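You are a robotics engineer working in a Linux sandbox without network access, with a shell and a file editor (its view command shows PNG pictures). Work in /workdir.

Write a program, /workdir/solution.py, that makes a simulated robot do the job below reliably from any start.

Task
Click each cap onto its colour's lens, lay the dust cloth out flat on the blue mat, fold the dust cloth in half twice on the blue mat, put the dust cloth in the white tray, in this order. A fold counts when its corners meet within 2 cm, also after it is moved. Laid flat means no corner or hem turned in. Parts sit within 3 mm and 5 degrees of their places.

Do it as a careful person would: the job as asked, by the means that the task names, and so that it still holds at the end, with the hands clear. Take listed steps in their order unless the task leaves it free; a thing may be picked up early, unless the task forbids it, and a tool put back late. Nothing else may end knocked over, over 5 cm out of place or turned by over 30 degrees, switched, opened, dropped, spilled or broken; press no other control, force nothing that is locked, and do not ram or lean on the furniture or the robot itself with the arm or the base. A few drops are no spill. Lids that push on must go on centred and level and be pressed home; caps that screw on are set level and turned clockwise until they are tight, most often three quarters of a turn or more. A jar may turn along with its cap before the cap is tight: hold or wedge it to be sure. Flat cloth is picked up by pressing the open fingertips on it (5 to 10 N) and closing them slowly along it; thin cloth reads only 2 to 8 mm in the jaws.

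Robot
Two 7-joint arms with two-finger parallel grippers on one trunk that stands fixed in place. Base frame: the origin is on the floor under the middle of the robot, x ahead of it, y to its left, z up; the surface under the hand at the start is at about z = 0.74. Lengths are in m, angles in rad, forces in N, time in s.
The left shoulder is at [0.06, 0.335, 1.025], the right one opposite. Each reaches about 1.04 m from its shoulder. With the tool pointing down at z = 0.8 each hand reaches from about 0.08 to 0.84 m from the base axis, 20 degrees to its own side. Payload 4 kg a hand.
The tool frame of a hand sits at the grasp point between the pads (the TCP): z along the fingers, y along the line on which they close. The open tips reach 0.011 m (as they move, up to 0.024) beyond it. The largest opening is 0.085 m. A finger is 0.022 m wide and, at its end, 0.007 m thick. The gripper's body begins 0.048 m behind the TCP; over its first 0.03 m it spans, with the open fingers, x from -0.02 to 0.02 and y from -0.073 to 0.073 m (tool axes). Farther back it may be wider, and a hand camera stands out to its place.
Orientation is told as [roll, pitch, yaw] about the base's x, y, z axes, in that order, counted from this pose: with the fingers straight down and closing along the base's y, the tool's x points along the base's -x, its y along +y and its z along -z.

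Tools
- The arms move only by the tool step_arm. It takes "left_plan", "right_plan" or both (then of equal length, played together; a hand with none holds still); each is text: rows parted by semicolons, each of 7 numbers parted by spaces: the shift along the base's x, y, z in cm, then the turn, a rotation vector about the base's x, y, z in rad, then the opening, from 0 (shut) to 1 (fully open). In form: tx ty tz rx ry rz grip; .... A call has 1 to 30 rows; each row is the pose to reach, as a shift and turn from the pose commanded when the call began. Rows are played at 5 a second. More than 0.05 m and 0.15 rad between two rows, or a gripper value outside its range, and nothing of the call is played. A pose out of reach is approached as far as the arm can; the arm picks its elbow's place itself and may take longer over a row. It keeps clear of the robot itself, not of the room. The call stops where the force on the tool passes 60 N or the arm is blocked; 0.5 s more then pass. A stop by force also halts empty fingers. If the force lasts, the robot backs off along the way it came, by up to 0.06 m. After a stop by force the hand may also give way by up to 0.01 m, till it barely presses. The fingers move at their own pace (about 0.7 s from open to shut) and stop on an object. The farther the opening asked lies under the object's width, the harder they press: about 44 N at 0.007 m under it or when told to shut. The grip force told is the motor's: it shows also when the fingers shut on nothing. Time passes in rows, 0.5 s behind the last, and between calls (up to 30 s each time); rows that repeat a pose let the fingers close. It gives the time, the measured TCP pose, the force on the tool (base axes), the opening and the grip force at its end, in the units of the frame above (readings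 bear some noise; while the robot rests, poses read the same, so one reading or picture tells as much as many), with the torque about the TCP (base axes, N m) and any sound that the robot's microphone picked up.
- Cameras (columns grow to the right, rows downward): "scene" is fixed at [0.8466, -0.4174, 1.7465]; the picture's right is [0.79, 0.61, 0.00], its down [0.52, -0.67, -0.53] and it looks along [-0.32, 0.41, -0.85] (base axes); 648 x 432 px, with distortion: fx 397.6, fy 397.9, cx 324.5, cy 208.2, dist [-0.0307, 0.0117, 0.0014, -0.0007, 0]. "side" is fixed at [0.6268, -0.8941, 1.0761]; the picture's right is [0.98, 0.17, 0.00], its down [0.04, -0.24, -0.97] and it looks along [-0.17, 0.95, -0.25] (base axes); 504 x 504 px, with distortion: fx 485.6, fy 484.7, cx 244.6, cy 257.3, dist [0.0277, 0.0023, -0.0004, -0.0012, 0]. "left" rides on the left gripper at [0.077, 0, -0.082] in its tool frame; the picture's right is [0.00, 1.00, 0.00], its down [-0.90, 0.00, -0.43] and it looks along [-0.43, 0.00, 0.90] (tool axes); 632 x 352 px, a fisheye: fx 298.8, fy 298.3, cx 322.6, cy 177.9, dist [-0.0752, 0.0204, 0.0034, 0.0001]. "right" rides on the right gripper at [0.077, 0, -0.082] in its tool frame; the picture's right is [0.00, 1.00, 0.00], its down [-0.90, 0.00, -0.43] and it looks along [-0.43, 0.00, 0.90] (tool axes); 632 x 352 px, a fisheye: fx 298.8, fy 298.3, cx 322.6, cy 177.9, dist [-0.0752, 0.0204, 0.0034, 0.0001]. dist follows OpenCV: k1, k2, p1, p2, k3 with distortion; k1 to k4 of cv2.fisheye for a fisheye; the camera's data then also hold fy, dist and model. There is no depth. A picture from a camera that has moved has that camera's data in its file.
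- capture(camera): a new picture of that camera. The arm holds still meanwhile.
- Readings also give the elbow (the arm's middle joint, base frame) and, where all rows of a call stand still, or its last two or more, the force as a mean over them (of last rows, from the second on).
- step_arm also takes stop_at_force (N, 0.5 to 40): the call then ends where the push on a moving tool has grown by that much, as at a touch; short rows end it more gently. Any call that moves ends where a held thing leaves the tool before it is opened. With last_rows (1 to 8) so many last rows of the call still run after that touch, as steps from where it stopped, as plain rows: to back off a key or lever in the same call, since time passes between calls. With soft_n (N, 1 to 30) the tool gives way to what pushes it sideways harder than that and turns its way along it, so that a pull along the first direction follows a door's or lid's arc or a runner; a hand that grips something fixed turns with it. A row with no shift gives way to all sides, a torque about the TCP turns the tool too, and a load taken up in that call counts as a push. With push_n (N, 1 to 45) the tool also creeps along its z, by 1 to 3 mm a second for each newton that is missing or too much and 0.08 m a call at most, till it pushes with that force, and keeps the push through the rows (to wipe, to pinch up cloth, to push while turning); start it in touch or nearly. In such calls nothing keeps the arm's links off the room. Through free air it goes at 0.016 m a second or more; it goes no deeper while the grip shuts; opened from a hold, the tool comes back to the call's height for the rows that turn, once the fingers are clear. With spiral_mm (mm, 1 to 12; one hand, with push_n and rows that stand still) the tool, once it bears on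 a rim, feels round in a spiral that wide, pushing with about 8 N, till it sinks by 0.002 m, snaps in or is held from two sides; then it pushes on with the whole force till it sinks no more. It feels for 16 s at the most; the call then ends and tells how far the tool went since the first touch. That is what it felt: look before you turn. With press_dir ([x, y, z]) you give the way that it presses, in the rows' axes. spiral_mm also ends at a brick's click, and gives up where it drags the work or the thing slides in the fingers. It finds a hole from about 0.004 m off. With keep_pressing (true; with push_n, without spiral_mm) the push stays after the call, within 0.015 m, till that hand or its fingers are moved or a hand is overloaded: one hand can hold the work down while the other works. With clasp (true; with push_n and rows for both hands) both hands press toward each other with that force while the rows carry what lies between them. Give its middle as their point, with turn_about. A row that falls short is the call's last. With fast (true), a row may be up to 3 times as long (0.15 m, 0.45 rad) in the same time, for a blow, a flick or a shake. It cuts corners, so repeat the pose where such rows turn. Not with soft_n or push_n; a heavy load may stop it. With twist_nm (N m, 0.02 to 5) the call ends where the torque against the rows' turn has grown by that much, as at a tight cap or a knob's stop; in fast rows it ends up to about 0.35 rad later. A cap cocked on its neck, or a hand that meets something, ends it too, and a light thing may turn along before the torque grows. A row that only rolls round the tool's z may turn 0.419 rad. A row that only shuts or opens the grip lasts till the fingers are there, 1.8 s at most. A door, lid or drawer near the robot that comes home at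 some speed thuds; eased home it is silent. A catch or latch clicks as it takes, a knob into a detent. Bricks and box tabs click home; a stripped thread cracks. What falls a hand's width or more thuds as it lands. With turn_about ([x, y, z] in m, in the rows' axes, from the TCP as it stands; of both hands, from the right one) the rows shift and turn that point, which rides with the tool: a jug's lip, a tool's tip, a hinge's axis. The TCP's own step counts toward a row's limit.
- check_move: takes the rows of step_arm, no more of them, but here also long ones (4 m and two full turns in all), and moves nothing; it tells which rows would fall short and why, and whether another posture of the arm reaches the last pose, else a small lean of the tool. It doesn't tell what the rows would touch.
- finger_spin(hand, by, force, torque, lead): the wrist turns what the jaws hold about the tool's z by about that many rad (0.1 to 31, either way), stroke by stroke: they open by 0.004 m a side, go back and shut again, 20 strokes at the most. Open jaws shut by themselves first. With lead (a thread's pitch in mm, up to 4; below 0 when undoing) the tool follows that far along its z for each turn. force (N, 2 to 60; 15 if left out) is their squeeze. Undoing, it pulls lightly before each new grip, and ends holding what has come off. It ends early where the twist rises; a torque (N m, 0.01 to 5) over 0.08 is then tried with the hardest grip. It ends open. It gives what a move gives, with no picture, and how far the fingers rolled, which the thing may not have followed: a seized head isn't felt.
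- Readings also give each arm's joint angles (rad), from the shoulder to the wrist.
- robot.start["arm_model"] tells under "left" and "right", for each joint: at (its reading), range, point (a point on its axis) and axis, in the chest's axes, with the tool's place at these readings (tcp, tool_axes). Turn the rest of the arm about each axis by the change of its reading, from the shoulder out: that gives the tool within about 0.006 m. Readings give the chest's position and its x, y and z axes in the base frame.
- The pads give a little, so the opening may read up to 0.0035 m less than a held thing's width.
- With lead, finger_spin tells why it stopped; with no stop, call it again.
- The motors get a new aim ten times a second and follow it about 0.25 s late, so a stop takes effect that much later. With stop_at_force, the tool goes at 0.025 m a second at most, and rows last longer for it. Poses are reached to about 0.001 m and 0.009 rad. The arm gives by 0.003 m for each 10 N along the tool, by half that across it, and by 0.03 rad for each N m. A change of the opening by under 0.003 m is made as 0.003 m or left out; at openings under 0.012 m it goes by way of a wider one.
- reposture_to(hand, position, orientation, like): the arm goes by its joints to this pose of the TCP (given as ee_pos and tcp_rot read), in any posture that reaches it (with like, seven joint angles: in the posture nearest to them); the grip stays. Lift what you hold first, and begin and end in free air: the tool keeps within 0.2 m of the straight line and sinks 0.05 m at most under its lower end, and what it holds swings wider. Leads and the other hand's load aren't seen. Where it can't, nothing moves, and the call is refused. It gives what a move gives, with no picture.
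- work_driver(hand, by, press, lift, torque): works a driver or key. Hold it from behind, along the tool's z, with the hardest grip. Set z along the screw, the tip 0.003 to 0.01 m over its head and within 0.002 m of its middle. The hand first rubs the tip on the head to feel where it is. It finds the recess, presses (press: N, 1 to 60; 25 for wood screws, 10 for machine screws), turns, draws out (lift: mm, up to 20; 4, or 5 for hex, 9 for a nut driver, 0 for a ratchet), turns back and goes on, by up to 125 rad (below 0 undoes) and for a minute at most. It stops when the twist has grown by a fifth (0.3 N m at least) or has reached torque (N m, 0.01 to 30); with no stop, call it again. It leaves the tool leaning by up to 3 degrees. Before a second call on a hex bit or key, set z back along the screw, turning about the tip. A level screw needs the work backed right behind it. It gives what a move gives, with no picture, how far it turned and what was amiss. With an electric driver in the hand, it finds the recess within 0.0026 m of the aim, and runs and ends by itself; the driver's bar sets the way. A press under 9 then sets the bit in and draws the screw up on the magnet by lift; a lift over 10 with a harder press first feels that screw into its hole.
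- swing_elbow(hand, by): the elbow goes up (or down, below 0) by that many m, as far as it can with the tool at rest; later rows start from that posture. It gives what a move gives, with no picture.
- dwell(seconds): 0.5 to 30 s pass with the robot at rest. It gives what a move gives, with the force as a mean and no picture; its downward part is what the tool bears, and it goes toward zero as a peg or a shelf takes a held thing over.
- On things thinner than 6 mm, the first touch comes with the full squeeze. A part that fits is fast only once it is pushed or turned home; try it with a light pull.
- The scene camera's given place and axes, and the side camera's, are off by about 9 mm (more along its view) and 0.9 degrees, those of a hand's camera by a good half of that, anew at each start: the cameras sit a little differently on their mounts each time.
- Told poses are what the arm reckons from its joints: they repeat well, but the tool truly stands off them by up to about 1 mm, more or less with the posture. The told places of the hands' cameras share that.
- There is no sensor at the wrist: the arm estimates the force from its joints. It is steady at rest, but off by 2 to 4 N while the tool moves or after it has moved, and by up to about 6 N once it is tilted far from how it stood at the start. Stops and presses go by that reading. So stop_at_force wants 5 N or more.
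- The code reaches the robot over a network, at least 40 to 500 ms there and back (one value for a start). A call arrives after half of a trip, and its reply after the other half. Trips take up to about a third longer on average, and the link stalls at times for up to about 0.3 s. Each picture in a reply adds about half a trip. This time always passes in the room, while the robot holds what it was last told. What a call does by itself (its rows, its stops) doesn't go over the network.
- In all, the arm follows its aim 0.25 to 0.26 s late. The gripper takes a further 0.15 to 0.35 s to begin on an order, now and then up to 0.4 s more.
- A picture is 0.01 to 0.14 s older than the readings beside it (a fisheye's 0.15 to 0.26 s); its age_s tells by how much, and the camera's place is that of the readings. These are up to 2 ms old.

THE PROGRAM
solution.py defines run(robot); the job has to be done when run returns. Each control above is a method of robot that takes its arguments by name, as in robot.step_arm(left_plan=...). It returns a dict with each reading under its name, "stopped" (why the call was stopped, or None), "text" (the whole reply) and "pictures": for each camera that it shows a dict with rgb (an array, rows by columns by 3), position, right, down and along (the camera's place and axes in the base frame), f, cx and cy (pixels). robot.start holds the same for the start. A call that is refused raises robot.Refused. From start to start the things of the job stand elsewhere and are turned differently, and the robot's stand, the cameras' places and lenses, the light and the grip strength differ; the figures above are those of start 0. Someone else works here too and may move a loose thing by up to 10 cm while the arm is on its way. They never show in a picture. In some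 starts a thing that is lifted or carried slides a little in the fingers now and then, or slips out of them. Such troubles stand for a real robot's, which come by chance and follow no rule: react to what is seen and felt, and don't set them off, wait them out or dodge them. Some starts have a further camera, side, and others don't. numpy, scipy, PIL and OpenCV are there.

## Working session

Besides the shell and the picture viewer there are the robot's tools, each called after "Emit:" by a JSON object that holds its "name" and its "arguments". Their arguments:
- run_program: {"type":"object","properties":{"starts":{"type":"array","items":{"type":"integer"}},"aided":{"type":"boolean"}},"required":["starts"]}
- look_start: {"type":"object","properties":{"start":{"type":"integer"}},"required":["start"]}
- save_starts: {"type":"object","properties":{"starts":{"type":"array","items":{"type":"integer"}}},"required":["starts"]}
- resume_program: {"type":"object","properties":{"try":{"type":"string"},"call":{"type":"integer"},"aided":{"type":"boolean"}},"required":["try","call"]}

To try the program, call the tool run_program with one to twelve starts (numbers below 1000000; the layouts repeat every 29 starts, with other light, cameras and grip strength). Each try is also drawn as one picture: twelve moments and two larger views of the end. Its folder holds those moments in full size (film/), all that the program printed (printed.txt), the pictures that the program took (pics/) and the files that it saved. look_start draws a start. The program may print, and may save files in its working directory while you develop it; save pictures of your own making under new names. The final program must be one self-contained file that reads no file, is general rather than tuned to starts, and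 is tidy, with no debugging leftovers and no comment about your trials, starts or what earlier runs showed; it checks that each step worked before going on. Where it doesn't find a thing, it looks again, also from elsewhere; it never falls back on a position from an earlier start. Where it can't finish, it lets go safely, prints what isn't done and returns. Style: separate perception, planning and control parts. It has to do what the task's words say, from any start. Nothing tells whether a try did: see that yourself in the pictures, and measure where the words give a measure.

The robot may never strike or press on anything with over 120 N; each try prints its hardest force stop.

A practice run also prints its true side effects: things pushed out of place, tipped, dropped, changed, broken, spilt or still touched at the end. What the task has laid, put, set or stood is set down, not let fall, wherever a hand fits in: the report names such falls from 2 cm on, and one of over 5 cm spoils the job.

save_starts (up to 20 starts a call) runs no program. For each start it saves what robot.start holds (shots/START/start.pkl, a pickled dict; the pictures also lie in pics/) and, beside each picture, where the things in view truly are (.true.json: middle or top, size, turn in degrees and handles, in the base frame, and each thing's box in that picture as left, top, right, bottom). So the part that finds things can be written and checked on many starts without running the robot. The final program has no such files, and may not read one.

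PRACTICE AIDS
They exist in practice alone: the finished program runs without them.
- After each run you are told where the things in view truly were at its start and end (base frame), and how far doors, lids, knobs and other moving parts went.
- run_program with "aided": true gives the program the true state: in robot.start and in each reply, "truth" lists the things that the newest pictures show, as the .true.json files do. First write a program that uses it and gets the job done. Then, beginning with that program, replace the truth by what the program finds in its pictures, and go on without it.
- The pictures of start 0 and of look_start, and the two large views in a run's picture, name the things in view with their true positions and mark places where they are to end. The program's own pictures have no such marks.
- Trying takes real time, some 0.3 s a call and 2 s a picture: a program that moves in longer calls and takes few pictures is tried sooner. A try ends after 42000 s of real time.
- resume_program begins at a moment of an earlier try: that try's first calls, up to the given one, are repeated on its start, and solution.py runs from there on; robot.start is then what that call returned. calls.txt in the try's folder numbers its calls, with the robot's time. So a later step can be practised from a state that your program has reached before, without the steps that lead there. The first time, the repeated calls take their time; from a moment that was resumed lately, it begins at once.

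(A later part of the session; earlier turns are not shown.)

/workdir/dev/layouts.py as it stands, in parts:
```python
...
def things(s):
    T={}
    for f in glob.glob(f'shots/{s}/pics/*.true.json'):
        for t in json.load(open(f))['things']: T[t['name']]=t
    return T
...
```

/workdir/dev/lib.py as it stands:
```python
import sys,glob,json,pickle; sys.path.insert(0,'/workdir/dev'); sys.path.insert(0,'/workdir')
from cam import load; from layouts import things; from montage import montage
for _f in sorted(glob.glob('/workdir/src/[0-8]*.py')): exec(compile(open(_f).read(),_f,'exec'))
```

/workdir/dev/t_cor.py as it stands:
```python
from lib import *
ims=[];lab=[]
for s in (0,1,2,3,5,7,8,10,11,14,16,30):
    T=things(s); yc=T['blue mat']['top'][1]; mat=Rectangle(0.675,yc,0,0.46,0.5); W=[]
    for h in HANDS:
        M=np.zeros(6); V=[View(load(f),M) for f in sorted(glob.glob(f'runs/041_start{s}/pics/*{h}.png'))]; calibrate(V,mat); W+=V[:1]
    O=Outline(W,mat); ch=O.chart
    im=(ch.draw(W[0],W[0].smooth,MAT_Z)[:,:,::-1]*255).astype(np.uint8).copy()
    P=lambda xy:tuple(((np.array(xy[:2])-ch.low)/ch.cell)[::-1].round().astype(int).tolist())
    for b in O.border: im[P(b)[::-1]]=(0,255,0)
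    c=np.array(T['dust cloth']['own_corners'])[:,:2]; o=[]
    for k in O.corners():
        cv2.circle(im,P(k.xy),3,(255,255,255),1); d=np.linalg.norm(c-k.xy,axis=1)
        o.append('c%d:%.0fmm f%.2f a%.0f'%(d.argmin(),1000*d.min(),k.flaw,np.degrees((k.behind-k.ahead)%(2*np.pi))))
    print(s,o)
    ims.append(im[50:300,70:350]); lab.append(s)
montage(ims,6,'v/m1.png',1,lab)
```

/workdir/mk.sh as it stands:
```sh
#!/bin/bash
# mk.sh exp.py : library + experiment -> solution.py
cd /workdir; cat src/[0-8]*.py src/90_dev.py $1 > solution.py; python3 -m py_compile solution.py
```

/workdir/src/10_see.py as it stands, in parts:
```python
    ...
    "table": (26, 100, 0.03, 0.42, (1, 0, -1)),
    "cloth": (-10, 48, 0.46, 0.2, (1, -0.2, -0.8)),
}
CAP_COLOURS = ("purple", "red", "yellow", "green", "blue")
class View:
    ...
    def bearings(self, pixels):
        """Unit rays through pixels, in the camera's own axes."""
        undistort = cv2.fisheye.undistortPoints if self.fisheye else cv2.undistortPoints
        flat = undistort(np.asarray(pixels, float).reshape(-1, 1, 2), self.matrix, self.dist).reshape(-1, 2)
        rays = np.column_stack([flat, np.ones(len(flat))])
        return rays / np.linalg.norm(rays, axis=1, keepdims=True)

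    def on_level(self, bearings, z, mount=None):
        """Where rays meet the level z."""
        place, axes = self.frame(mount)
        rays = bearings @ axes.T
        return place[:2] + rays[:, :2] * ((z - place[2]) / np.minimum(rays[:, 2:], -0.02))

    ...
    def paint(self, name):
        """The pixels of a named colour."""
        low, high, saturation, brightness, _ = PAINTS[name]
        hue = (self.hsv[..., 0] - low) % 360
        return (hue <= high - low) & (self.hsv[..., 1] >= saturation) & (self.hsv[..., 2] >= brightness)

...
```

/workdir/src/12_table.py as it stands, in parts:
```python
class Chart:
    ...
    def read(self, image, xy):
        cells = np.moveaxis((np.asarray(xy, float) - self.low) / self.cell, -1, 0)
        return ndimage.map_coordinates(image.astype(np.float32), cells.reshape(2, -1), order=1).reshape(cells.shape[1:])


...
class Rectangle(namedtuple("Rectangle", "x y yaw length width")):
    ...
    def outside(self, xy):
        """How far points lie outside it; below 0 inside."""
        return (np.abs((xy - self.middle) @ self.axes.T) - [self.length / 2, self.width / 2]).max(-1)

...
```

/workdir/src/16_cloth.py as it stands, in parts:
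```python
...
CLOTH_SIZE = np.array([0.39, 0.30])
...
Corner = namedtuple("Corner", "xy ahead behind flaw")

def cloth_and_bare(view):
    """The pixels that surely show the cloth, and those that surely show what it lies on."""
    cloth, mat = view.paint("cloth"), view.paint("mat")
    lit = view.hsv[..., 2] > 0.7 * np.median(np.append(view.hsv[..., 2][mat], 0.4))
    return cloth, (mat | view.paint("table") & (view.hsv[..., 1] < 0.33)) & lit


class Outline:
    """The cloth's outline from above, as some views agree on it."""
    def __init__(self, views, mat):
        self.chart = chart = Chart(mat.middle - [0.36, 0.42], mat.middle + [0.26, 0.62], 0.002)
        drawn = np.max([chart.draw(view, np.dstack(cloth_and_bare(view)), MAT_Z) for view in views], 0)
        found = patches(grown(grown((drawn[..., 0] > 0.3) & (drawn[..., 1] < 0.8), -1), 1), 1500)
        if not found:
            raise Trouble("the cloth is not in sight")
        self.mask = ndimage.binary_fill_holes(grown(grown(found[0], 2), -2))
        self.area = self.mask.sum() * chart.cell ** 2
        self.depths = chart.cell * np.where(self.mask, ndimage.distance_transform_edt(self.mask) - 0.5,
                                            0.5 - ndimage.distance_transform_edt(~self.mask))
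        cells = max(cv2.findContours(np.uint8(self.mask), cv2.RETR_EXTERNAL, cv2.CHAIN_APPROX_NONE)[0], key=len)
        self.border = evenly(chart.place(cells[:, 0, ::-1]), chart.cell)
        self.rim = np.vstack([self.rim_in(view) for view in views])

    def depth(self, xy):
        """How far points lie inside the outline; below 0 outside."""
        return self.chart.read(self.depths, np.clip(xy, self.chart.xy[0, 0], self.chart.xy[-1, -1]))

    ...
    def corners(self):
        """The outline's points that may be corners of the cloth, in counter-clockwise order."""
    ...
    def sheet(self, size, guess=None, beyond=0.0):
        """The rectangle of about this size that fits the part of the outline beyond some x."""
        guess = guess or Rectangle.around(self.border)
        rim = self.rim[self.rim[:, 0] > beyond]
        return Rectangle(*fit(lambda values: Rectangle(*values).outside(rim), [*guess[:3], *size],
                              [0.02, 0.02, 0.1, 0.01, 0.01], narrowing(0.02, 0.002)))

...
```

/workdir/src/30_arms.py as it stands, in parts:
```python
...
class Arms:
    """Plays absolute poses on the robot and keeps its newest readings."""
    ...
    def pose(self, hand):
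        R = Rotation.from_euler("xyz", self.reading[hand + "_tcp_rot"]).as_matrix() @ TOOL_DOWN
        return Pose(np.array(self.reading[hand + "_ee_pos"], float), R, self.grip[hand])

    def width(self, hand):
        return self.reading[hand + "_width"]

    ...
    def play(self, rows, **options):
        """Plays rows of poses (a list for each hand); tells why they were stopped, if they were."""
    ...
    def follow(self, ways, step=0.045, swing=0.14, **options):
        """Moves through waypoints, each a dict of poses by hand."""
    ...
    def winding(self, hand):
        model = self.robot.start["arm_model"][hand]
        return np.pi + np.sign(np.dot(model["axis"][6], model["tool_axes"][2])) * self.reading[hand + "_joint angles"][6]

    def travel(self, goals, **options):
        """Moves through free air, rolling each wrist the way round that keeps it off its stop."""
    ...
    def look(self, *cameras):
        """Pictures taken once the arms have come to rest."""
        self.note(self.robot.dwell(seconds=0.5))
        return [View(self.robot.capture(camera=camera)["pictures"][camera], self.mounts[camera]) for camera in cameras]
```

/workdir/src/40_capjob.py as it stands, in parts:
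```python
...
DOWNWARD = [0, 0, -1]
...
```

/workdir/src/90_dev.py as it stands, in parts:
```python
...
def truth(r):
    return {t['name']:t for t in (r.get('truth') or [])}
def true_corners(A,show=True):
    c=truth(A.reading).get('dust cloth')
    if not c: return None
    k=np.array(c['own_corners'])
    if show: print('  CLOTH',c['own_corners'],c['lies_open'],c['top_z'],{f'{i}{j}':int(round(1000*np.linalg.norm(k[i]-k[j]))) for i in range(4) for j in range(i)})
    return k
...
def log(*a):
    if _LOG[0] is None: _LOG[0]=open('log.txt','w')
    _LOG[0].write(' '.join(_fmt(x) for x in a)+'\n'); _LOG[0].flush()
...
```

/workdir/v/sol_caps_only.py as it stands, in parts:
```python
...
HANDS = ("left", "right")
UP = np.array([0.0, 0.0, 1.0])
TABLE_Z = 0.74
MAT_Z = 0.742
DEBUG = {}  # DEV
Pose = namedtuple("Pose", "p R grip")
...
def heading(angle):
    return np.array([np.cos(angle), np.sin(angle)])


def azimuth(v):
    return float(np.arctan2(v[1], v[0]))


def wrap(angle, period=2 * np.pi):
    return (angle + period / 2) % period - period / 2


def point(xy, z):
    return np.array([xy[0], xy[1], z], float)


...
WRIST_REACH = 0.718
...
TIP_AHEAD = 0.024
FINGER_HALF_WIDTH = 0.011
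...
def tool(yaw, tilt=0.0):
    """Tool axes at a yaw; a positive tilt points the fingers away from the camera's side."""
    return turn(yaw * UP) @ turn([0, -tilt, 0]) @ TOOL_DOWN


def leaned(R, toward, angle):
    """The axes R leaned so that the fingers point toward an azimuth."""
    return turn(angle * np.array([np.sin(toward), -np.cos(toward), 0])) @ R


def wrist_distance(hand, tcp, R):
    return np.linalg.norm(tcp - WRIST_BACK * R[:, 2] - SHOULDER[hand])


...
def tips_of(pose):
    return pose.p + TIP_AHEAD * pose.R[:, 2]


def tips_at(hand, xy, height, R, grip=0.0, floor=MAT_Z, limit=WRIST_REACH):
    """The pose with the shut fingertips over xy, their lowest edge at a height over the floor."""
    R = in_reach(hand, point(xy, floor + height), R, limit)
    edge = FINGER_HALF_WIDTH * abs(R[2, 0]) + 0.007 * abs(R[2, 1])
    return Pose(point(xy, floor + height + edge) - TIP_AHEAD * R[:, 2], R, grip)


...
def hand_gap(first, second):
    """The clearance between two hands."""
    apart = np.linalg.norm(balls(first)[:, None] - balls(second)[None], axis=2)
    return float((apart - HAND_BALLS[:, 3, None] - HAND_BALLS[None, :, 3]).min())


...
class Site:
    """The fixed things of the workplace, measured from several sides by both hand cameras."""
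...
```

View /workdir/v/m1.png

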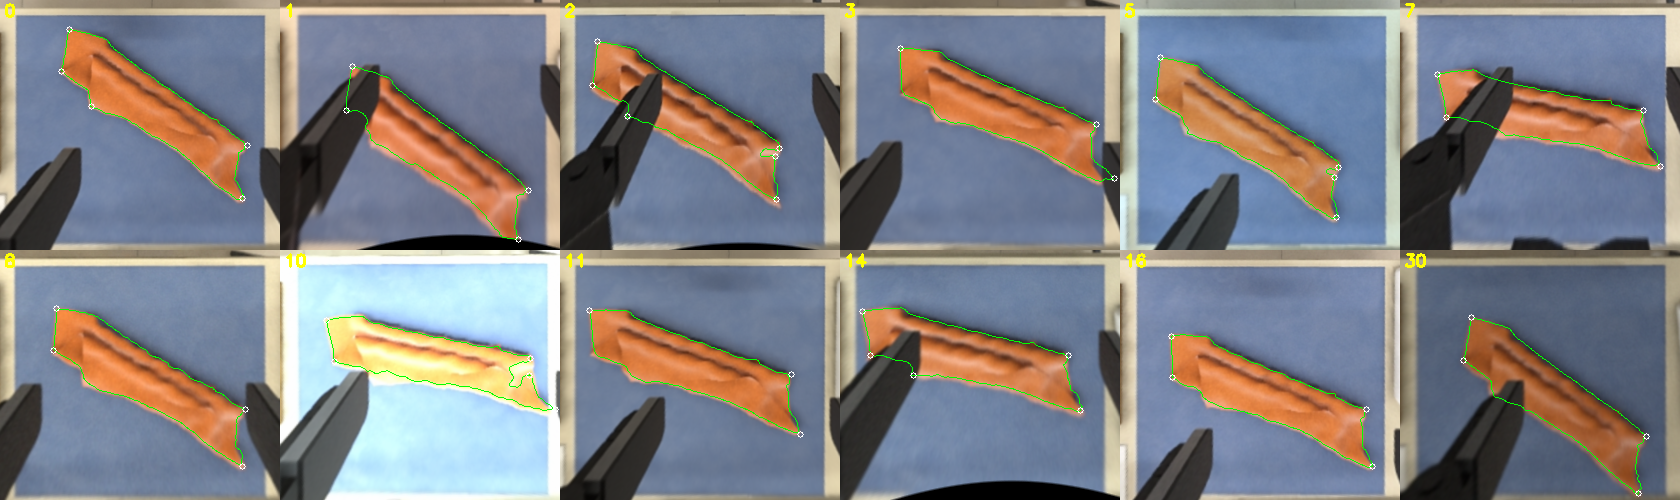

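```bash
cd /workdir; python3 - <<'E'
s=open('src/10_see.py').read()
s=s.replace('''    "cloth": (-10, 48, 0.46, 0.2, (1, -0.2, -0.8)),''','''    "cloth": (-10, 48, 0.46, 0.2, (1, -0.2, -0.8)),
    "warm": (-25, 62, 0.18, 0.2, (1, -0.2, -0.8)),''')
open('src/10_see.py','w').write(s)
s=open('src/16_cloth.py').read()
s=s.replace('''def cloth_and_bare(view):
    """The pixels that surely show the cloth, and those that surely show what it lies on."""
    cloth, mat = view.paint("cloth"), view.paint("mat")
    lit = view.hsv[..., 2] > 0.7 * np.median(np.append(view.hsv[..., 2][mat], 0.4))
    return cloth, (mat | view.paint("table") & (view.hsv[..., 1] < 0.33)) & lit
''','''def cloth_and_bare(view, mat):
    """The pixels that show the cloth, and those that show what it lies on. On the mat, all that is warm is cloth."""
    rows, columns = view.hsv.shape[:2]
    coarse = view.on_level(view.bearings(np.mgrid[2:columns:4, 2:rows:4].T), MAT_Z)
    on_mat = cv2.resize(mat.outside(coarse).reshape(-1, (columns + 1) // 4), (columns, rows)) < -0.006
    blue = view.paint("mat")
    lit = view.hsv[..., 2] > 0.7 * np.median(np.append(view.hsv[..., 2][blue & on_mat], 0.4))
    table = view.paint("table") & (view.hsv[..., 1] < 0.33) & ~on_mat
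    return view.paint("cloth") | view.paint("warm") & on_mat & lit, (blue | table) & lit
''')
s=s.replace("        self.chart = chart =","        self.mat = mat\n        self.chart = chart =")
s=s.replace("np.dstack(cloth_and_bare(view))","np.dstack(cloth_and_bare(view, mat))").replace("cloth_and_bare(view)","cloth_and_bare(view, self.mat)")
open('src/16_cloth.py','w').write(s)
E
cat > src/24_clothplan.py <<'E'


# ---------------------------------------------------------------------------
# Planning: where to take hold of the cloth
# ---------------------------------------------------------------------------

SIDE = {"left": 1, "right": -1}
CORNER_INSET = np.array([0.020, 0.013])
CORNER_OPENING = 0.45
# A pinch on the lying cloth: the fingers close at xy, along the edge there.
Nip = namedtuple("Nip", "xy yaw tilt opening")


def overview_pose(hand, mat):
    return Pose(np.array([mat.x - 0.06, mat.y + SIDE[hand] * 0.16, TABLE_Z + 0.33]), tool(SIDE[hand] * np.pi / 2, -0.25), 1)


def nip_at(hand, xy, yaw, opening):
    """The pinch that tilts least to be in reach, both fingertips level; None where none is."""
    for tilt in sorted(np.arange(-0.8, 0.81, 0.02), key=abs):
        nip = Nip(xy, yaw, tilt, opening)
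        if wrist_distance(hand, *nip_pose(nip, 0.04)[:2]) <= WRIST_REACH + 0.005:
            return nip
    return None


def nip_pose(nip, height):
    """The pose with the fingers' lowest edges at a height over the pinch."""
    R = tool(nip.yaw, nip.tilt)
    past = FINGER_HALF_WIDTH * np.clip(nip.tilt / 0.3, -1, 1) * np.cos(nip.tilt) * heading(nip.yaw)
    edge = FINGER_HALF_WIDTH * abs(np.sin(nip.tilt))
    return Pose(point(nip.xy + past, MAT_Z + height + edge) - TIP_AHEAD * R[:, 2], R, nip.opening)


def corner_nip(hand, corner):
    """The pinch at a corner, and the turn that brings its trailing edge round toward the robot."""
    trailing = corner.ahead if hand == "left" else corner.behind
    xy = corner.xy + CORNER_INSET @ [heading(trailing), heading(trailing + SIDE[hand] * np.pi / 2)]
    swing = wrap(np.pi - trailing)

    def room(nip):
        first = winding(hand, nip_pose(nip, 0))
        last = winding(hand, Pose(np.array([0.6, SIDE[hand] * 0.13, 0.85]), tool(nip.yaw + swing), 0))
        return min(abs(wrap(first)), abs(wrap(last))) if abs(last - first + swing) < np.pi else -1

    nips = [nip for way in (1, -1) if (nip := nip_at(hand, xy, trailing + way * np.pi / 2, CORNER_OPENING))]
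    return (max(nips, key=room), swing) if nips else None


def short_edge(corners):
    """The two corners, by hand, that most likely end one short edge of the cloth, and can be held uncrossed."""
    pairs = []
    for right in corners:
        for left in corners:
            way = left.xy - right.xy
            span, across = np.linalg.norm(way), azimuth(way)
            if 0.11 < span < CLOTH_SIZE[1] + 0.015 and corner_nip("left", left) and corner_nip("right", right):
                twist = abs(wrap(right.ahead - across)) + abs(wrap(left.behind - across - np.pi))
                crossed = max(0, abs(wrap(across - np.pi / 2)) - 1.6)
                pairs.append((left.flaw + right.flaw + twist + 5 * crossed, len(pairs), {"left": left, "right": right}))
    DEBUG["pairs"] = [round(p[0], 2) for p in sorted(pairs)]  # DEV
    return min(pairs)[2] if pairs else None
E
cat > src/50_clothjob.py <<'E'


# ---------------------------------------------------------------------------
# Control: the cloth
# ---------------------------------------------------------------------------

HELD_WIDTH = 0.001


class Hands:
    """What the two hands can do with the cloth."""

    def __init__(self, arms, site):
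        self.arms, self.site = arms, site
        self.mat = Rectangle(*np.mean(list(site.mats.values()), 0))

    def overview(self):
        """Lifts both hands over the mat and gives the cloth's outline."""
        low = {hand: pose._replace(p=pose.p + 0.07 * UP) for hand in HANDS
               if (pose := self.arms.pose(hand)).p[2] < TABLE_Z + 0.12}
        if low:
            self.arms.follow([low])
        self.arms.travel({hand: overview_pose(hand, self.mat) for hand in HANDS})
        outline = Outline(self.arms.look(*HANDS), self.mat)
        log_cloth(self.arms, "overview")  # DEV
        return outline

    def holds(self, hand):
        return self.arms.width(hand) > HELD_WIDTH

    def pinch(self, nips, outline, shift=None):
        """Presses the open fingertips on the cloth, if it is still where it was, and closes them along it."""
        self.arms.travel({hand: nip_pose(nip, 0.04) for hand, nip in nips.items()})
        self.arms.follow([{hand: nip_pose(nip, 0.003) for hand, nip in nips.items()}])
        for view in self.arms.look(*nips):
            matches = outline.matches(view)
            log(" match", DEBUG["match"])  # DEV
        shares = [0, 0, 0.2, 0.4, 0.6, 0.8, 1, 1]
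        rows = {hand: [Pose(pose.p + share * (0 if shift is None else shift), pose.R, pose.grip * (1 - share)) for share in shares]
                for hand in nips if (pose := self.arms.pose(hand))}
        self.arms.play(rows, push_n=7, press_dir=DOWNWARD)
        self.arms.follow([{hand: pose._replace(p=pose.p + 0.025 * UP) for hand in nips if (pose := self.arms.pose(hand))}])
        log(" pinch", [(hand, nip.xy, "yaw %.2f tilt %.2f" % (nip.yaw, nip.tilt), self.arms.width(hand) * 1000) for hand, nip in nips.items()])  # DEV
E
cat >> src/90_dev.py <<'E'
def log_cloth(A,tag):
    c=truth(A.reading).get('dust cloth')
    if not c: return None
    k=np.array(c['own_corners'])
    log(' CLOTH',tag,'t%.0f'%A.reading['time_s'],*k,'open',c['lies_open'],'top %.3f'%c['top_z'])
    return k
def rel(A,hand,p):
    q=A.pose(hand); return (p-tips_of(q))@q.R
E
cat > exp/s3.py <<'E'
def run(robot):
    A=Arms(robot); S=Site(A); H=Hands(A,S); mat=H.mat
    O=H.overview(); c=true_corners(A,0)[:,:2]
    for k in O.corners():
        d=np.linalg.norm(c-k.xy,axis=1); log('  corner c%d:%.0fmm f%.2f a%.0f'%(d.argmin(),1000*d.min(),k.flaw,np.degrees((k.behind-k.ahead)%(2*np.pi))),'ahead %.0f'%np.degrees(k.ahead-azimuth(c[1]-c[0])))
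    pair=short_edge(O.corners()); log('pairs',DEBUG['pairs'])
    if not pair or np.linalg.norm(pair['left'].xy-c[1])>0.012 or np.linalg.norm(pair['right'].xy-c[0])>0.012:
        a=azimuth(c[1]-c[0])-np.radians(14); log('WRONG PAIR')
        pair={'right':Corner(c[0],a+np.radians(6),a+np.radians(96),0),'left':Corner(c[1],a+np.radians(83),a+np.radians(175),0)}
    plan={h:corner_nip(h,pair[h]) for h in HANDS}; N={h:plan[h][0] for h in HANDS}
    H.pinch({'left':N['left']},O)
    across=azimuth(N['left'].xy-N['right'].xy)
    stage=N['right'].xy+0.23*heading(across+0.45)
    A.follow([{'left':tips_at('left',N['left'].xy,0.05,tool(N['left'].yaw,N['left'].tilt))},{'left':tips_at('left',stage,0.08,tool(N['left'].yaw+0.3))}],step=0.03)
    H.pinch({'right':N['right']},O); k=log_cloth(A,'pinched')
    log('gap %.3f'%hand_gap(A.pose('left'),A.pose('right')),rel(A,'right',k[0]),rel(A,'left',k[1]))
    y0=np.clip(0,mat.y-0.06,mat.y+0.06); front=mat.x-mat.length/2; w=0.135
    def both(x,z,f=1,t=0,g=0,w=w):
        e=heading(np.pi/2-(1-f)*(np.pi/2-across-0.45))
        return {h:tips_at(h,np.array([front+x,y0])+SIDE[h]*w*e,z,leaned(tool(N[h].yaw+f*plan[h][1]),0,t),g) for h in HANDS}
    A.follow([both(0.12,0.2,0.5,w=0.12),both(0.03,0.37),both(-0.045,0.37)],step=0.04)
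    A.follow([both(-0.045,0.31),both(0.025,0.29,t=0.1),both(0.275,0.06,t=0.25),both(0.335,0.025,t=0.3),both(0.37,0.006,t=0.3)],step=0.025)
    A.look('left'); k=log_cloth(A,'laid'); log(A.width('left'),A.width('right'),rel(A,'right',k[0]),rel(A,'left',k[1]))
    var=int(robot.start['right_ee_pos'][2]*10000)%3; log('variant',var)
    if var==0: A.follow([both(0.39,0.008,t=0.3,g=0.5),both(0.39,0.06,t=0.3,g=0.5)],step=0.025)
    if var==1: A.follow([both(0.383,0.006,t=0.3,g=0.3),both(0.42,0.004,t=0.3,g=0.3),both(0.43,0.05,t=0.3,g=0.3)],step=0.012)
    if var==2: A.follow([both(0.375,0.006,t=0.3,g=0.15),both(0.39,0.012,t=0.3,g=0.15),both(0.41,0.04,t=0.3,g=0.15)],step=0.012)
    O=H.overview(); r=O.sheet(CLOTH_SIZE); log('sheet',np.array(r),'corner gaps',-O.depth(r.corners),'area %.3f'%(O.area/np.prod(CLOTH_SIZE)))
E
./mk.sh exp/s3.py; python3 dev/t_cor.py | cut -c1-150 | head -4; cat > dev/t_w.py <<'E'
from lib import *
for s in range(0,29,2):
    c=np.array(things(s)['dust cloth']['own_corners'])[:,:2]; a=azimuth(c[1]-c[0])-np.radians(14)
    pair={'right':Corner(c[0],a+np.radians(6),a+np.radians(96),0),'left':Corner(c[1],a+np.radians(83),a+np.radians(175),0)}
    o=[]
    for h in HANDS:
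        n,sw=corner_nip(h,pair[h]); o.append('%s yaw %.0f tilt %.2f swing %.0f wind %.0f end %.0f'%(h,np.degrees(n.yaw),n.tilt,np.degrees(sw),np.degrees(winding(h,nip_pose(n,0))),np.degrees(winding(h,Pose(np.array([0.6,SIDE[h]*0.13,0.85]),tool(n.yaw+sw),0)))))
    print(s,o)
E
python3 dev/t_w.py
```

```text
0 ['c0:2mm f0.16 a91', 'c0:87mm f0.50 a114', 'c1:2mm f0.66 a116', 'c2:22mm f1.05 a35', 'c3:79mm f0.82 a112']
1 ['c0:4mm f0.24 a83', 'c0:88mm f0.30 a93', 'c2:77mm f1.43 a139', 'c2:13mm f0.55 a66']
2 ['c0:3mm f0.24 a86', 'c1:3mm f0.49 a81', 'c2:19mm f0.73 a57', 'c3:70mm f0.58 a111']
3 ['c0:2mm f0.25 a83', 'c1:1mm f0.66 a112', 'c2:30mm f0.88 a58']
0 ['left yaw 173 tilt 0.00 swing 97 wind 156 end 69', 'right yaw 186 tilt 0.00 swing 84 wind 209 end 111']
2 ['left yaw 178 tilt -0.30 swing 92 wind 132 end 69', 'right yaw 191 tilt 0.00 swing 79 wind 181 end 111']
4 ['left yaw 168 tilt -0.20 swing 102 wind 149 end 69', 'right yaw 181 tilt 0.00 swing 89 wind 198 end 111']
6 ['left yaw 180 tilt -0.42 swing 90 wind 127 end 69', 'right yaw 193 tilt 0.00 swing 77 wind 178 end 111']
8 ['left yaw 178 tilt 0.00 swing 92 wind 154 end 69', 'right yaw 191 tilt 0.00 swing 79 wind 200 end 111']
10 ['left yaw 195 tilt -0.14 swing 75 wind 126 end 69', 'right yaw 208 tilt 0.00 swing 62 wind 169 end 111']
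12 ['left yaw 9 tilt 0.66 swing 81 wind 289 end 249', 'right yaw 202 tilt 0.00 swing 68 wind 168 end 111']Traceback (most recent call last):
  File "/workdir/dev/t_w.py", line 7, in <module>
    n,sw=corner_nip(h,pair[h]); o.append('%s yaw %.0f tilt %.2f swing %.0f wind %.0f end %.0f'%(h,np.degrees(n.yaw),n.tilt,np.degrees(sw),np.degrees(winding(h,nip_pose(n,0))),np.degrees(winding(h,Pose(np.array([0.6,SIDE[h]*0.13,0.85]),tool(n.yaw+sw),0)))))
    ^^^^
TypeError: cannot unpack non-iterable NoneType object
```

```bash
cd /workdir; python3 - <<'E'
s=open('src/24_clothplan.py').read()
a=s.index('def nip_at'); b=s.index('def nip_pose')
s=s[:a]+'''def nip_at(hand, xy, yaw, opening):
    """The pinch in reach, both fingertips level, that tilts and turns least from a yaw; None where there is none."""
    options = [(turned, tilt) for turned in (0, -0.17, 0.17, -0.35, 0.35, -0.5, 0.5) for tilt in np.arange(-0.75, 0.31, 0.025)]
    for turned, tilt in sorted(options, key=lambda option: 0.35 * abs(option[0]) + abs(option[1])):
        nip = Nip(xy, yaw + turned, tilt, opening)
        if wrist_distance(hand, *nip_pose(nip, 0.04)[:2]) <= WRIST_REACH + 0.005:
            return nip
    return None


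'''+s[b:]
s=s.replace("return min(abs(wrap(first)), abs(wrap(last))) if abs(last - first + swing) < np.pi else -1","return min(abs(wrap(first)), abs(wrap(last)), 0.5) - abs(nip.tilt) - 9 * (abs(last - first + swing) > np.pi) - 0.01 * first")
open('src/24_clothplan.py','w').write(s)
E
sed -i 's/range(0,29,2)/(0,2,6,7,10,12,14,15,16,19,23,25,28)/' dev/t_w.py; python3 dev/t_w.py;./mk.sh exp/s3.py
```

```text
0 ['left yaw 173 tilt 0.00 swing 97 wind 156 end 69', 'right yaw 186 tilt 0.00 swing 84 wind 209 end 111']
2 ['left yaw 178 tilt -0.30 swing 92 wind 132 end 69', 'right yaw 191 tilt 0.00 swing 79 wind 181 end 111']
6 ['left yaw 180 tilt -0.42 swing 90 wind 126 end 69', 'right yaw 193 tilt 0.00 swing 77 wind 178 end 111']
7 ['left yaw 176 tilt -0.42 swing 74 wind 130 end 89', 'right yaw 209 tilt 0.00 swing 61 wind 156 end 111']
10 ['left yaw 195 tilt -0.15 swing 75 wind 125 end 69', 'right yaw 208 tilt 0.00 swing 62 wind 169 end 111']
12 ['left yaw 169 tilt -0.47 swing 81 wind 144 end 89', 'right yaw 202 tilt 0.00 swing 68 wind 168 end 111']
14 ['left yaw 174 tilt -0.47 swing 76 wind 126 end 89', 'right yaw 207 tilt 0.00 swing 63 wind 154 end 111']
15 ['left yaw 1 tilt 0.30 swing 79 wind 321 end 259', 'right yaw 204 tilt 0.00 swing 66 wind 174 end 111']
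16 ['left yaw 186 tilt -0.45 swing 84 wind 123 end 69', 'right yaw 199 tilt 0.00 swing 71 wind 174 end 111']
19 ['left yaw 197 tilt -0.22 swing 73 wind 122 end 69', 'right yaw 210 tilt 0.00 swing 60 wind 166 end 111']
23 ['left yaw 186 tilt -0.40 swing 74 wind 124 end 79', 'right yaw 209 tilt 0.00 swing 61 wind 162 end 111']
25 ['left yaw 169 tilt -0.52 swing 81 wind 139 end 89', 'right yaw 202 tilt 0.00 swing 68 wind 166 end 111']
28 ['left yaw 182 tilt -0.37 swing 88 wind 128 end 69', 'right yaw 195 tilt 0.00 swing 75 wind 178 end 111']
```

```bash
cd /workdir; sed -i 's/0.5) - abs(nip.tilt) - 9/0.5) - max(nip.tilt, 0) - 9/' src/24_clothplan.py; python3 dev/t_w.py | grep -c "left yaw 1[6-9]"; ./mk.sh exp/s3.py
```

```text
13
```

Emit:
{"name": "run_program", "arguments": {"starts": [0,7,10,12,14,18,25,3,20], "aided": true}}

```text
start 0: the program ran to its end; ended at 74 s after 43 calls; force stops 0; side effects: none; picture: runs/047_start0/film.png
truly, at the start (base frame, m): purple lens cap middle [0.678, -0.304, 0.746], turned -99.0 degrees; red lens cap middle [0.549, -0.31, 0.746], turned -93.0 degrees; yellow lens cap middle [0.474, -0.306, 0.746], turned -72.0 degrees; green lens cap middle [0.754, -0.298, 0.746], turned -80.0 degrees; blue lens cap middle [0.472, -0.378, 0.746], turned 99.0 degrees; dust cloth middle [0.632, 0.123, 0.751], its own corners [[0.472, -0.053, 0.743], [0.631, -0.012, 0.743], [0.796, 0.29, 0.761], [0.654, 0.249, 0.743]], 39% lying open; blue mat top [0.675, 0.09, 0.742], turned -90.0 degrees; white tray top [0.618, 0.49, 0.744], turned -83.0 degrees; chamber cover middle [0.58, -0.47, 0.757], turned -90.0 degrees; scrap tray middle [0.72, -0.47, 0.751], turned -90.0 degrees
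truly, at the end (base frame, m): purple lens cap middle [0.678, -0.304, 0.746], turned -99.0 degrees; red lens cap middle [0.549, -0.31, 0.746], turned -93.0 degrees; yellow lens cap middle [0.474, -0.306, 0.746], turned -72.0 degrees; green lens cap middle [0.754, -0.298, 0.746], turned -80.0 degrees; blue lens cap middle [0.472, -0.378, 0.746], turned 99.0 degrees; dust cloth middle [0.669, 0.012, 0.743], its own corners [[0.883, -0.115, 0.752], [0.853, 0.165, 0.746], [0.459, 0.139, 0.743], [0.495, -0.156, 0.743]], 98% lying open; blue mat top [0.675, 0.09, 0.742], turned -90.0 degrees; white tray top [0.618, 0.49, 0.744], turned -83.0 degrees; white tray middle [0.618, 0.49, 0.755], turned -83.0 degrees

start 7: the program ran to its end; ended at 64 s after 43 calls; force stops 0; side effects: none; picture: runs/047_start7/film.png
truly, at the start (base frame, m): purple lens cap middle [0.68, -0.535, 0.746], turned -69.0 degrees; red lens cap middle [0.608, -0.531, 0.746], turned 180.0 degrees; yellow lens cap middle [0.454, -0.494, 0.746], turned 151.0 degrees; green lens cap middle [0.766, -0.503, 0.746], turned -88.0 degrees; blue lens cap middle [0.524, -0.535, 0.746], turned -81.0 degrees; dust cloth middle [0.64, -0.094, 0.751], its own corners [[0.561, -0.318, 0.743], [0.692, -0.219, 0.743], [0.725, 0.125, 0.762], [0.61, 0.031, 0.743]], 39% lying open; blue mat top [0.675, -0.11, 0.742], turned -90.0 degrees; white tray top [0.675, 0.291, 0.744], turned -87.0 degrees; chamber cover middle [0.58, -0.67, 0.757], turned -90.0 degrees; scrap tray middle [0.72, -0.67, 0.751], turned -90.0 degrees
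truly, at the end (base frame, m): purple lens cap middle [0.68, -0.535, 0.746], turned -69.0 degrees; red lens cap middle [0.608, -0.531, 0.746], turned 180.0 degrees; yellow lens cap middle [0.454, -0.494, 0.746], turned 151.0 degrees; green lens cap middle [0.766, -0.503, 0.746], turned -88.0 degrees; blue lens cap middle [0.524, -0.535, 0.746], turned -81.0 degrees; dust cloth middle [0.599, 0.058, 0.751], its own corners [[0.586, 0.085, 0.743], [0.842, 0.077, 0.743], [0.463, 0.149, 0.743], [0.4, 0.027, 0.694]], 51% lying open; blue mat top [0.675, -0.11, 0.742], turned -90.0 degrees; white tray top [0.675, 0.291, 0.744], turned -87.0 degrees; white tray middle [0.675, 0.291, 0.755], turned -87.0 degrees

start 10: the program ran to its end; ended at 69 s after 43 calls; force stops 0; side effects: none; picture: runs/047_start10/film.png
truly, at the start (base frame, m): purple lens cap middle [0.492, -0.493, 0.746], turned 87.0 degrees; red lens cap middle [0.463, -0.393, 0.746], turned 129.0 degrees; yellow lens cap middle [0.538, -0.421, 0.746], turned -98.0 degrees; green lens cap middle [0.746, -0.416, 0.746], turned -86.0 degrees; blue lens cap middle [0.662, -0.394, 0.746], turned -164.0 degrees; dust cloth middle [0.634, 0.02, 0.751], its own corners [[0.554, -0.204, 0.743], [0.687, -0.106, 0.743], [0.722, 0.237, 0.761], [0.605, 0.144, 0.743]], 39% lying open; blue mat top [0.675, -0.01, 0.742], turned -90.0 degrees; white tray top [0.602, 0.39, 0.744], turned -89.0 degrees; chamber cover middle [0.58, -0.57, 0.757], turned -90.0 degrees; scrap tray middle [0.72, -0.57, 0.751], turned -90.0 degrees
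truly, at the end (base frame, m): purple lens cap middle [0.492, -0.493, 0.746], turned 87.0 degrees; red lens cap middle [0.463, -0.393, 0.746], turned 129.0 degrees; yellow lens cap middle [0.538, -0.421, 0.746], turned -98.0 degrees; green lens cap middle [0.746, -0.416, 0.746], turned -86.0 degrees; blue lens cap middle [0.662, -0.394, 0.746], turned -164.0 degrees; dust cloth middle [0.658, -0.001, 0.743], its own corners [[0.864, -0.15, 0.743], [0.861, 0.144, 0.743], [0.461, 0.146, 0.744], [0.465, -0.152, 0.746]], 100% lying open; blue mat top [0.675, -0.01, 0.742], turned -90.0 degrees; white tray top [0.602, 0.39, 0.744], turned -89.0 degrees; white tray middle [0.602, 0.39, 0.755], turned -89.0 degrees

start 12: the program ran to its end; ended at 71 s after 44 calls; force stops 1, the hardest at 100 N; side effects: none; picture: runs/047_start12/film.png
truly, at the start (base frame, m): purple lens cap middle [0.64, -0.492, 0.746], turned 77.0 degrees; red lens cap middle [0.678, -0.404, 0.746], turned 83.0 degrees; yellow lens cap middle [0.484, -0.451, 0.746], turned 12.0 degrees; green lens cap middle [0.744, -0.415, 0.746], turned -23.0 degrees; blue lens cap middle [0.585, -0.412, 0.746], turned -113.0 degrees; dust cloth middle [0.727, -0.045, 0.751], its own corners [[0.62, -0.258, 0.743], [0.764, -0.175, 0.743], [0.842, 0.159, 0.762], [0.714, 0.082, 0.743]], 39% lying open; blue mat top [0.675, -0.01, 0.742], turned -90.0 degrees; white tray top [0.64, 0.403, 0.744], turned -91.0 degrees; chamber cover middle [0.58, -0.57, 0.757], turned -90.0 degrees; scrap tray middle [0.72, -0.57, 0.751], turned -90.0 degrees
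truly, at the end (base frame, m): purple lens cap middle [0.64, -0.492, 0.746], turned 77.0 degrees; red lens cap middle [0.678, -0.404, 0.746], turned 83.0 degrees; yellow lens cap middle [0.484, -0.451, 0.746], turned 12.0 degrees; green lens cap middle [0.744, -0.415, 0.746], turned -23.0 degrees; blue lens cap middle [0.585, -0.412, 0.746], turned -113.0 degrees; dust cloth middle [0.727, -0.045, 0.751], its own corners [[0.62, -0.258, 0.743], [0.761, -0.175, 0.743], [0.847, 0.157, 0.763], [0.714, 0.082, 0.743]], 39% lying open; blue mat top [0.675, -0.01, 0.742], turned -90.0 degrees; white tray top [0.64, 0.403, 0.744], turned -91.0 degrees; white tray middle [0.64, 0.403, 0.755], turned -91.0 degrees

start 14: the program ran to its end; ended at 71 s after 43 calls; force stops 0; side effects: none; picture: runs/047_start14/film.png
truly, at the start (base frame, m): purple lens cap middle [0.658, -0.553, 0.746], turned -27.0 degrees; red lens cap middle [0.624, -0.489, 0.746], turned -94.0 degrees; yellow lens cap middle [0.485, -0.549, 0.746], turned 66.0 degrees; green lens cap middle [0.723, -0.531, 0.746], turned 39.0 degrees; blue lens cap middle [0.567, -0.509, 0.746], turned -86.0 degrees; dust cloth middle [0.622, -0.125, 0.751], its own corners [[0.536, -0.346, 0.743], [0.671, -0.251, 0.743], [0.716, 0.092, 0.761], [0.597, 0.001, 0.743]], 39% lying open; blue mat top [0.675, -0.11, 0.742], turned -90.0 degrees; white tray top [0.654, 0.273, 0.744], turned -86.0 degrees; chamber cover middle [0.58, -0.67, 0.757], turned -90.0 degrees; scrap tray middle [0.72, -0.67, 0.751], turned -90.0 degrees
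truly, at the end (base frame, m): purple lens cap middle [0.658, -0.553, 0.746], turned -27.0 degrees; red lens cap middle [0.624, -0.489, 0.746], turned -94.0 degrees; yellow lens cap middle [0.485, -0.549, 0.746], turned 66.0 degrees; green lens cap middle [0.723, -0.531, 0.746], turned 39.0 degrees; blue lens cap middle [0.567, -0.509, 0.746], turned -86.0 degrees; dust cloth middle [0.66, -0.044, 0.743], its own corners [[0.864, -0.199, 0.743], [0.866, 0.099, 0.743], [0.468, 0.107, 0.743], [0.463, -0.191, 0.743]], 100% lying open; blue mat top [0.675, -0.11, 0.742], turned -90.0 degrees; white tray top [0.654, 0.273, 0.744], turned -86.0 degrees; white tray middle [0.654, 0.273, 0.755], turned -86.0 degrees

start 18: the program ran to its end; ended at 54 s after 43 calls; force stops 0; side effects: none; picture: runs/047_start18/film.png
truly, at the start (base frame, m): purple lens cap middle [0.727, -0.337, 0.746], turned -113.0 degrees; red lens cap middle [0.519, -0.385, 0.746], turned -164.0 degrees; yellow lens cap middle [0.534, -0.296, 0.746], turned -81.0 degrees; green lens cap middle [0.755, -0.277, 0.746], turned -100.0 degrees; blue lens cap middle [0.658, -0.305, 0.746], turned -133.0 degrees; dust cloth middle [0.684, 0.084, 0.751], its own corners [[0.506, -0.074, 0.743], [0.669, -0.048, 0.743], [0.872, 0.226, 0.765], [0.718, 0.208, 0.743]], 39% lying open; blue mat top [0.675, 0.09, 0.742], turned -90.0 degrees; white tray top [0.613, 0.477, 0.744], turned -92.0 degrees; chamber cover middle [0.58, -0.47, 0.757], turned -90.0 degrees; white tray middle [0.613, 0.477, 0.755], turned -92.0 degrees
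truly, at the end (base frame, m): purple lens cap middle [0.727, -0.337, 0.746], turned -113.0 degrees; red lens cap middle [0.519, -0.385, 0.746], turned -164.0 degrees; yellow lens cap middle [0.534, -0.296, 0.746], turned -81.0 degrees; green lens cap middle [0.755, -0.277, 0.746], turned -100.0 degrees; blue lens cap middle [0.658, -0.305, 0.746], turned -133.0 degrees; dust cloth middle [0.684, 0.084, 0.751], its own corners [[0.506, -0.074, 0.743], [0.67, -0.048, 0.743], [0.872, 0.226, 0.765], [0.718, 0.208, 0.743]], 39% lying open; blue mat top [0.675, 0.09, 0.742], turned -90.0 degrees; white tray top [0.613, 0.477, 0.744], turned -92.0 degrees

start 25: the program ran to its end; ended at 75 s after 43 calls; force stops 0; side effects: none; picture: runs/047_start25/film.png
truly, at the start (base frame, m): purple lens cap middle [0.623, -0.453, 0.746], turned 176.0 degrees; red lens cap middle [0.569, -0.445, 0.746], turned 24.0 degrees; yellow lens cap middle [0.502, -0.459, 0.746], turned -93.0 degrees; green lens cap middle [0.691, -0.459, 0.746], turned -123.0 degrees; blue lens cap middle [0.493, -0.573, 0.746], turned -101.0 degrees; dust cloth middle [0.714, -0.074, 0.751], its own corners [[0.606, -0.287, 0.743], [0.75, -0.205, 0.743], [0.829, 0.131, 0.761], [0.701, 0.053, 0.743]], 39% lying open; blue mat top [0.675, -0.06, 0.742], turned -90.0 degrees; white tray top [0.684, 0.352, 0.744], turned -89.0 degrees
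truly, at the end (base frame, m): purple lens cap middle [0.623, -0.453, 0.746], turned 176.0 degrees; red lens cap middle [0.569, -0.445, 0.746], turned 24.0 degrees; yellow lens cap middle [0.502, -0.459, 0.746], turned -93.0 degrees; green lens cap middle [0.691, -0.459, 0.746], turned -123.0 degrees; blue lens cap middle [0.493, -0.573, 0.746], turned -101.0 degrees; dust cloth middle [0.656, -0.016, 0.744], its own corners [[0.791, -0.161, 0.743], [0.839, 0.122, 0.743], [0.453, 0.117, 0.743], [0.482, -0.181, 0.743]], 90% lying open; blue mat top [0.675, -0.06, 0.742], turned -90.0 degrees; white tray top [0.684, 0.352, 0.744], turned -89.0 degrees; white tray middle [0.684, 0.352, 0.755], turned -89.0 degrees

start 3: the program ran to its end; ended at 71 s after 43 calls; force stops 0; side effects: none; picture: runs/047_start3/film.png
truly, at the start (base frame, m): purple lens cap middle [0.68, -0.404, 0.746], turned -147.0 degrees; red lens cap middle [0.59, -0.352, 0.746], turned 109.0 degrees; yellow lens cap middle [0.658, -0.336, 0.746], turned -20.0 degrees; green lens cap middle [0.749, -0.363, 0.746], turned -108.0 degrees; blue lens cap middle [0.487, -0.395, 0.746], turned -19.0 degrees; dust cloth middle [0.631, 0.083, 0.751], its own corners [[0.51, -0.122, 0.743], [0.657, -0.049, 0.743], [0.758, 0.28, 0.761], [0.627, 0.211, 0.743]], 38% lying open; blue mat top [0.675, 0.04, 0.742], turned -90.0 degrees; white tray top [0.673, 0.436, 0.744], turned -91.0 degrees; chamber cover middle [0.58, -0.52, 0.757], turned -90.0 degrees; scrap tray middle [0.72, -0.52, 0.751], turned -90.0 degrees
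truly, at the end (base frame, m): purple lens cap middle [0.68, -0.404, 0.746], turned -147.0 degrees; red lens cap middle [0.59, -0.352, 0.746], turned 109.0 degrees; yellow lens cap middle [0.658, -0.336, 0.746], turned -20.0 degrees; green lens cap middle [0.749, -0.363, 0.746], turned -108.0 degrees; blue lens cap middle [0.487, -0.395, 0.746], turned -19.0 degrees; dust cloth middle [0.595, -0.138, 0.751], its own corners [[0.844, -0.159, 0.754], [0.561, -0.226, 0.759], [0.511, -0.032, 0.743], [0.468, -0.196, 0.743]], 36% lying open; blue mat top [0.675, 0.04, 0.742], turned -90.0 degrees; white tray top [0.673, 0.436, 0.744], turned -91.0 degrees; white tray middle [0.673, 0.436, 0.755], turned -91.0 degrees

start 20: the program ran to its end; ended at 80 s after 43 calls; force stops 0; side effects: none; picture: runs/047_start20/film.png
truly, at the start (base frame, m): purple lens cap middle [0.679, -0.394, 0.746], turned -60.0 degrees; red lens cap middle [0.584, -0.353, 0.746], turned -91.0 degrees; yellow lens cap middle [0.474, -0.479, 0.746], turned 30.0 degrees; green lens cap middle [0.746, -0.381, 0.746], turned 132.0 degrees; blue lens cap middle [0.493, -0.363, 0.746], turned -162.0 degrees; dust cloth middle [0.616, 0.021, 0.751], its own corners [[0.486, -0.178, 0.743], [0.635, -0.114, 0.743], [0.755, 0.211, 0.76], [0.618, 0.148, 0.743]], 39% lying open; blue mat top [0.675, 0.04, 0.742], turned -90.0 degrees; white tray top [0.613, 0.445, 0.744], turned -89.0 degrees; chamber cover middle [0.58, -0.52, 0.757], turned -90.0 degrees; scrap tray middle [0.72, -0.52, 0.751], turned -90.0 degrees
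truly, at the end (base frame, m): purple lens cap middle [0.679, -0.394, 0.746], turned -60.0 degrees; red lens cap middle [0.584, -0.353, 0.746], turned -91.0 degrees; yellow lens cap middle [0.474, -0.479, 0.746], turned 30.0 degrees; green lens cap middle [0.746, -0.381, 0.746], turned 132.0 degrees; blue lens cap middle [0.493, -0.363, 0.746], turned -162.0 degrees; dust cloth middle [0.618, -0.11, 0.754], its own corners [[0.848, -0.138, 0.743], [0.655, -0.108, 0.743], [0.622, -0.026, 0.743], [0.474, -0.208, 0.743]], 40% lying open; blue mat top [0.675, 0.04, 0.742], turned -90.0 degrees; white tray top [0.613, 0.445, 0.744], turned -89.0 degrees; white tray middle [0.613, 0.445, 0.755], turned -89.0 degrees
```

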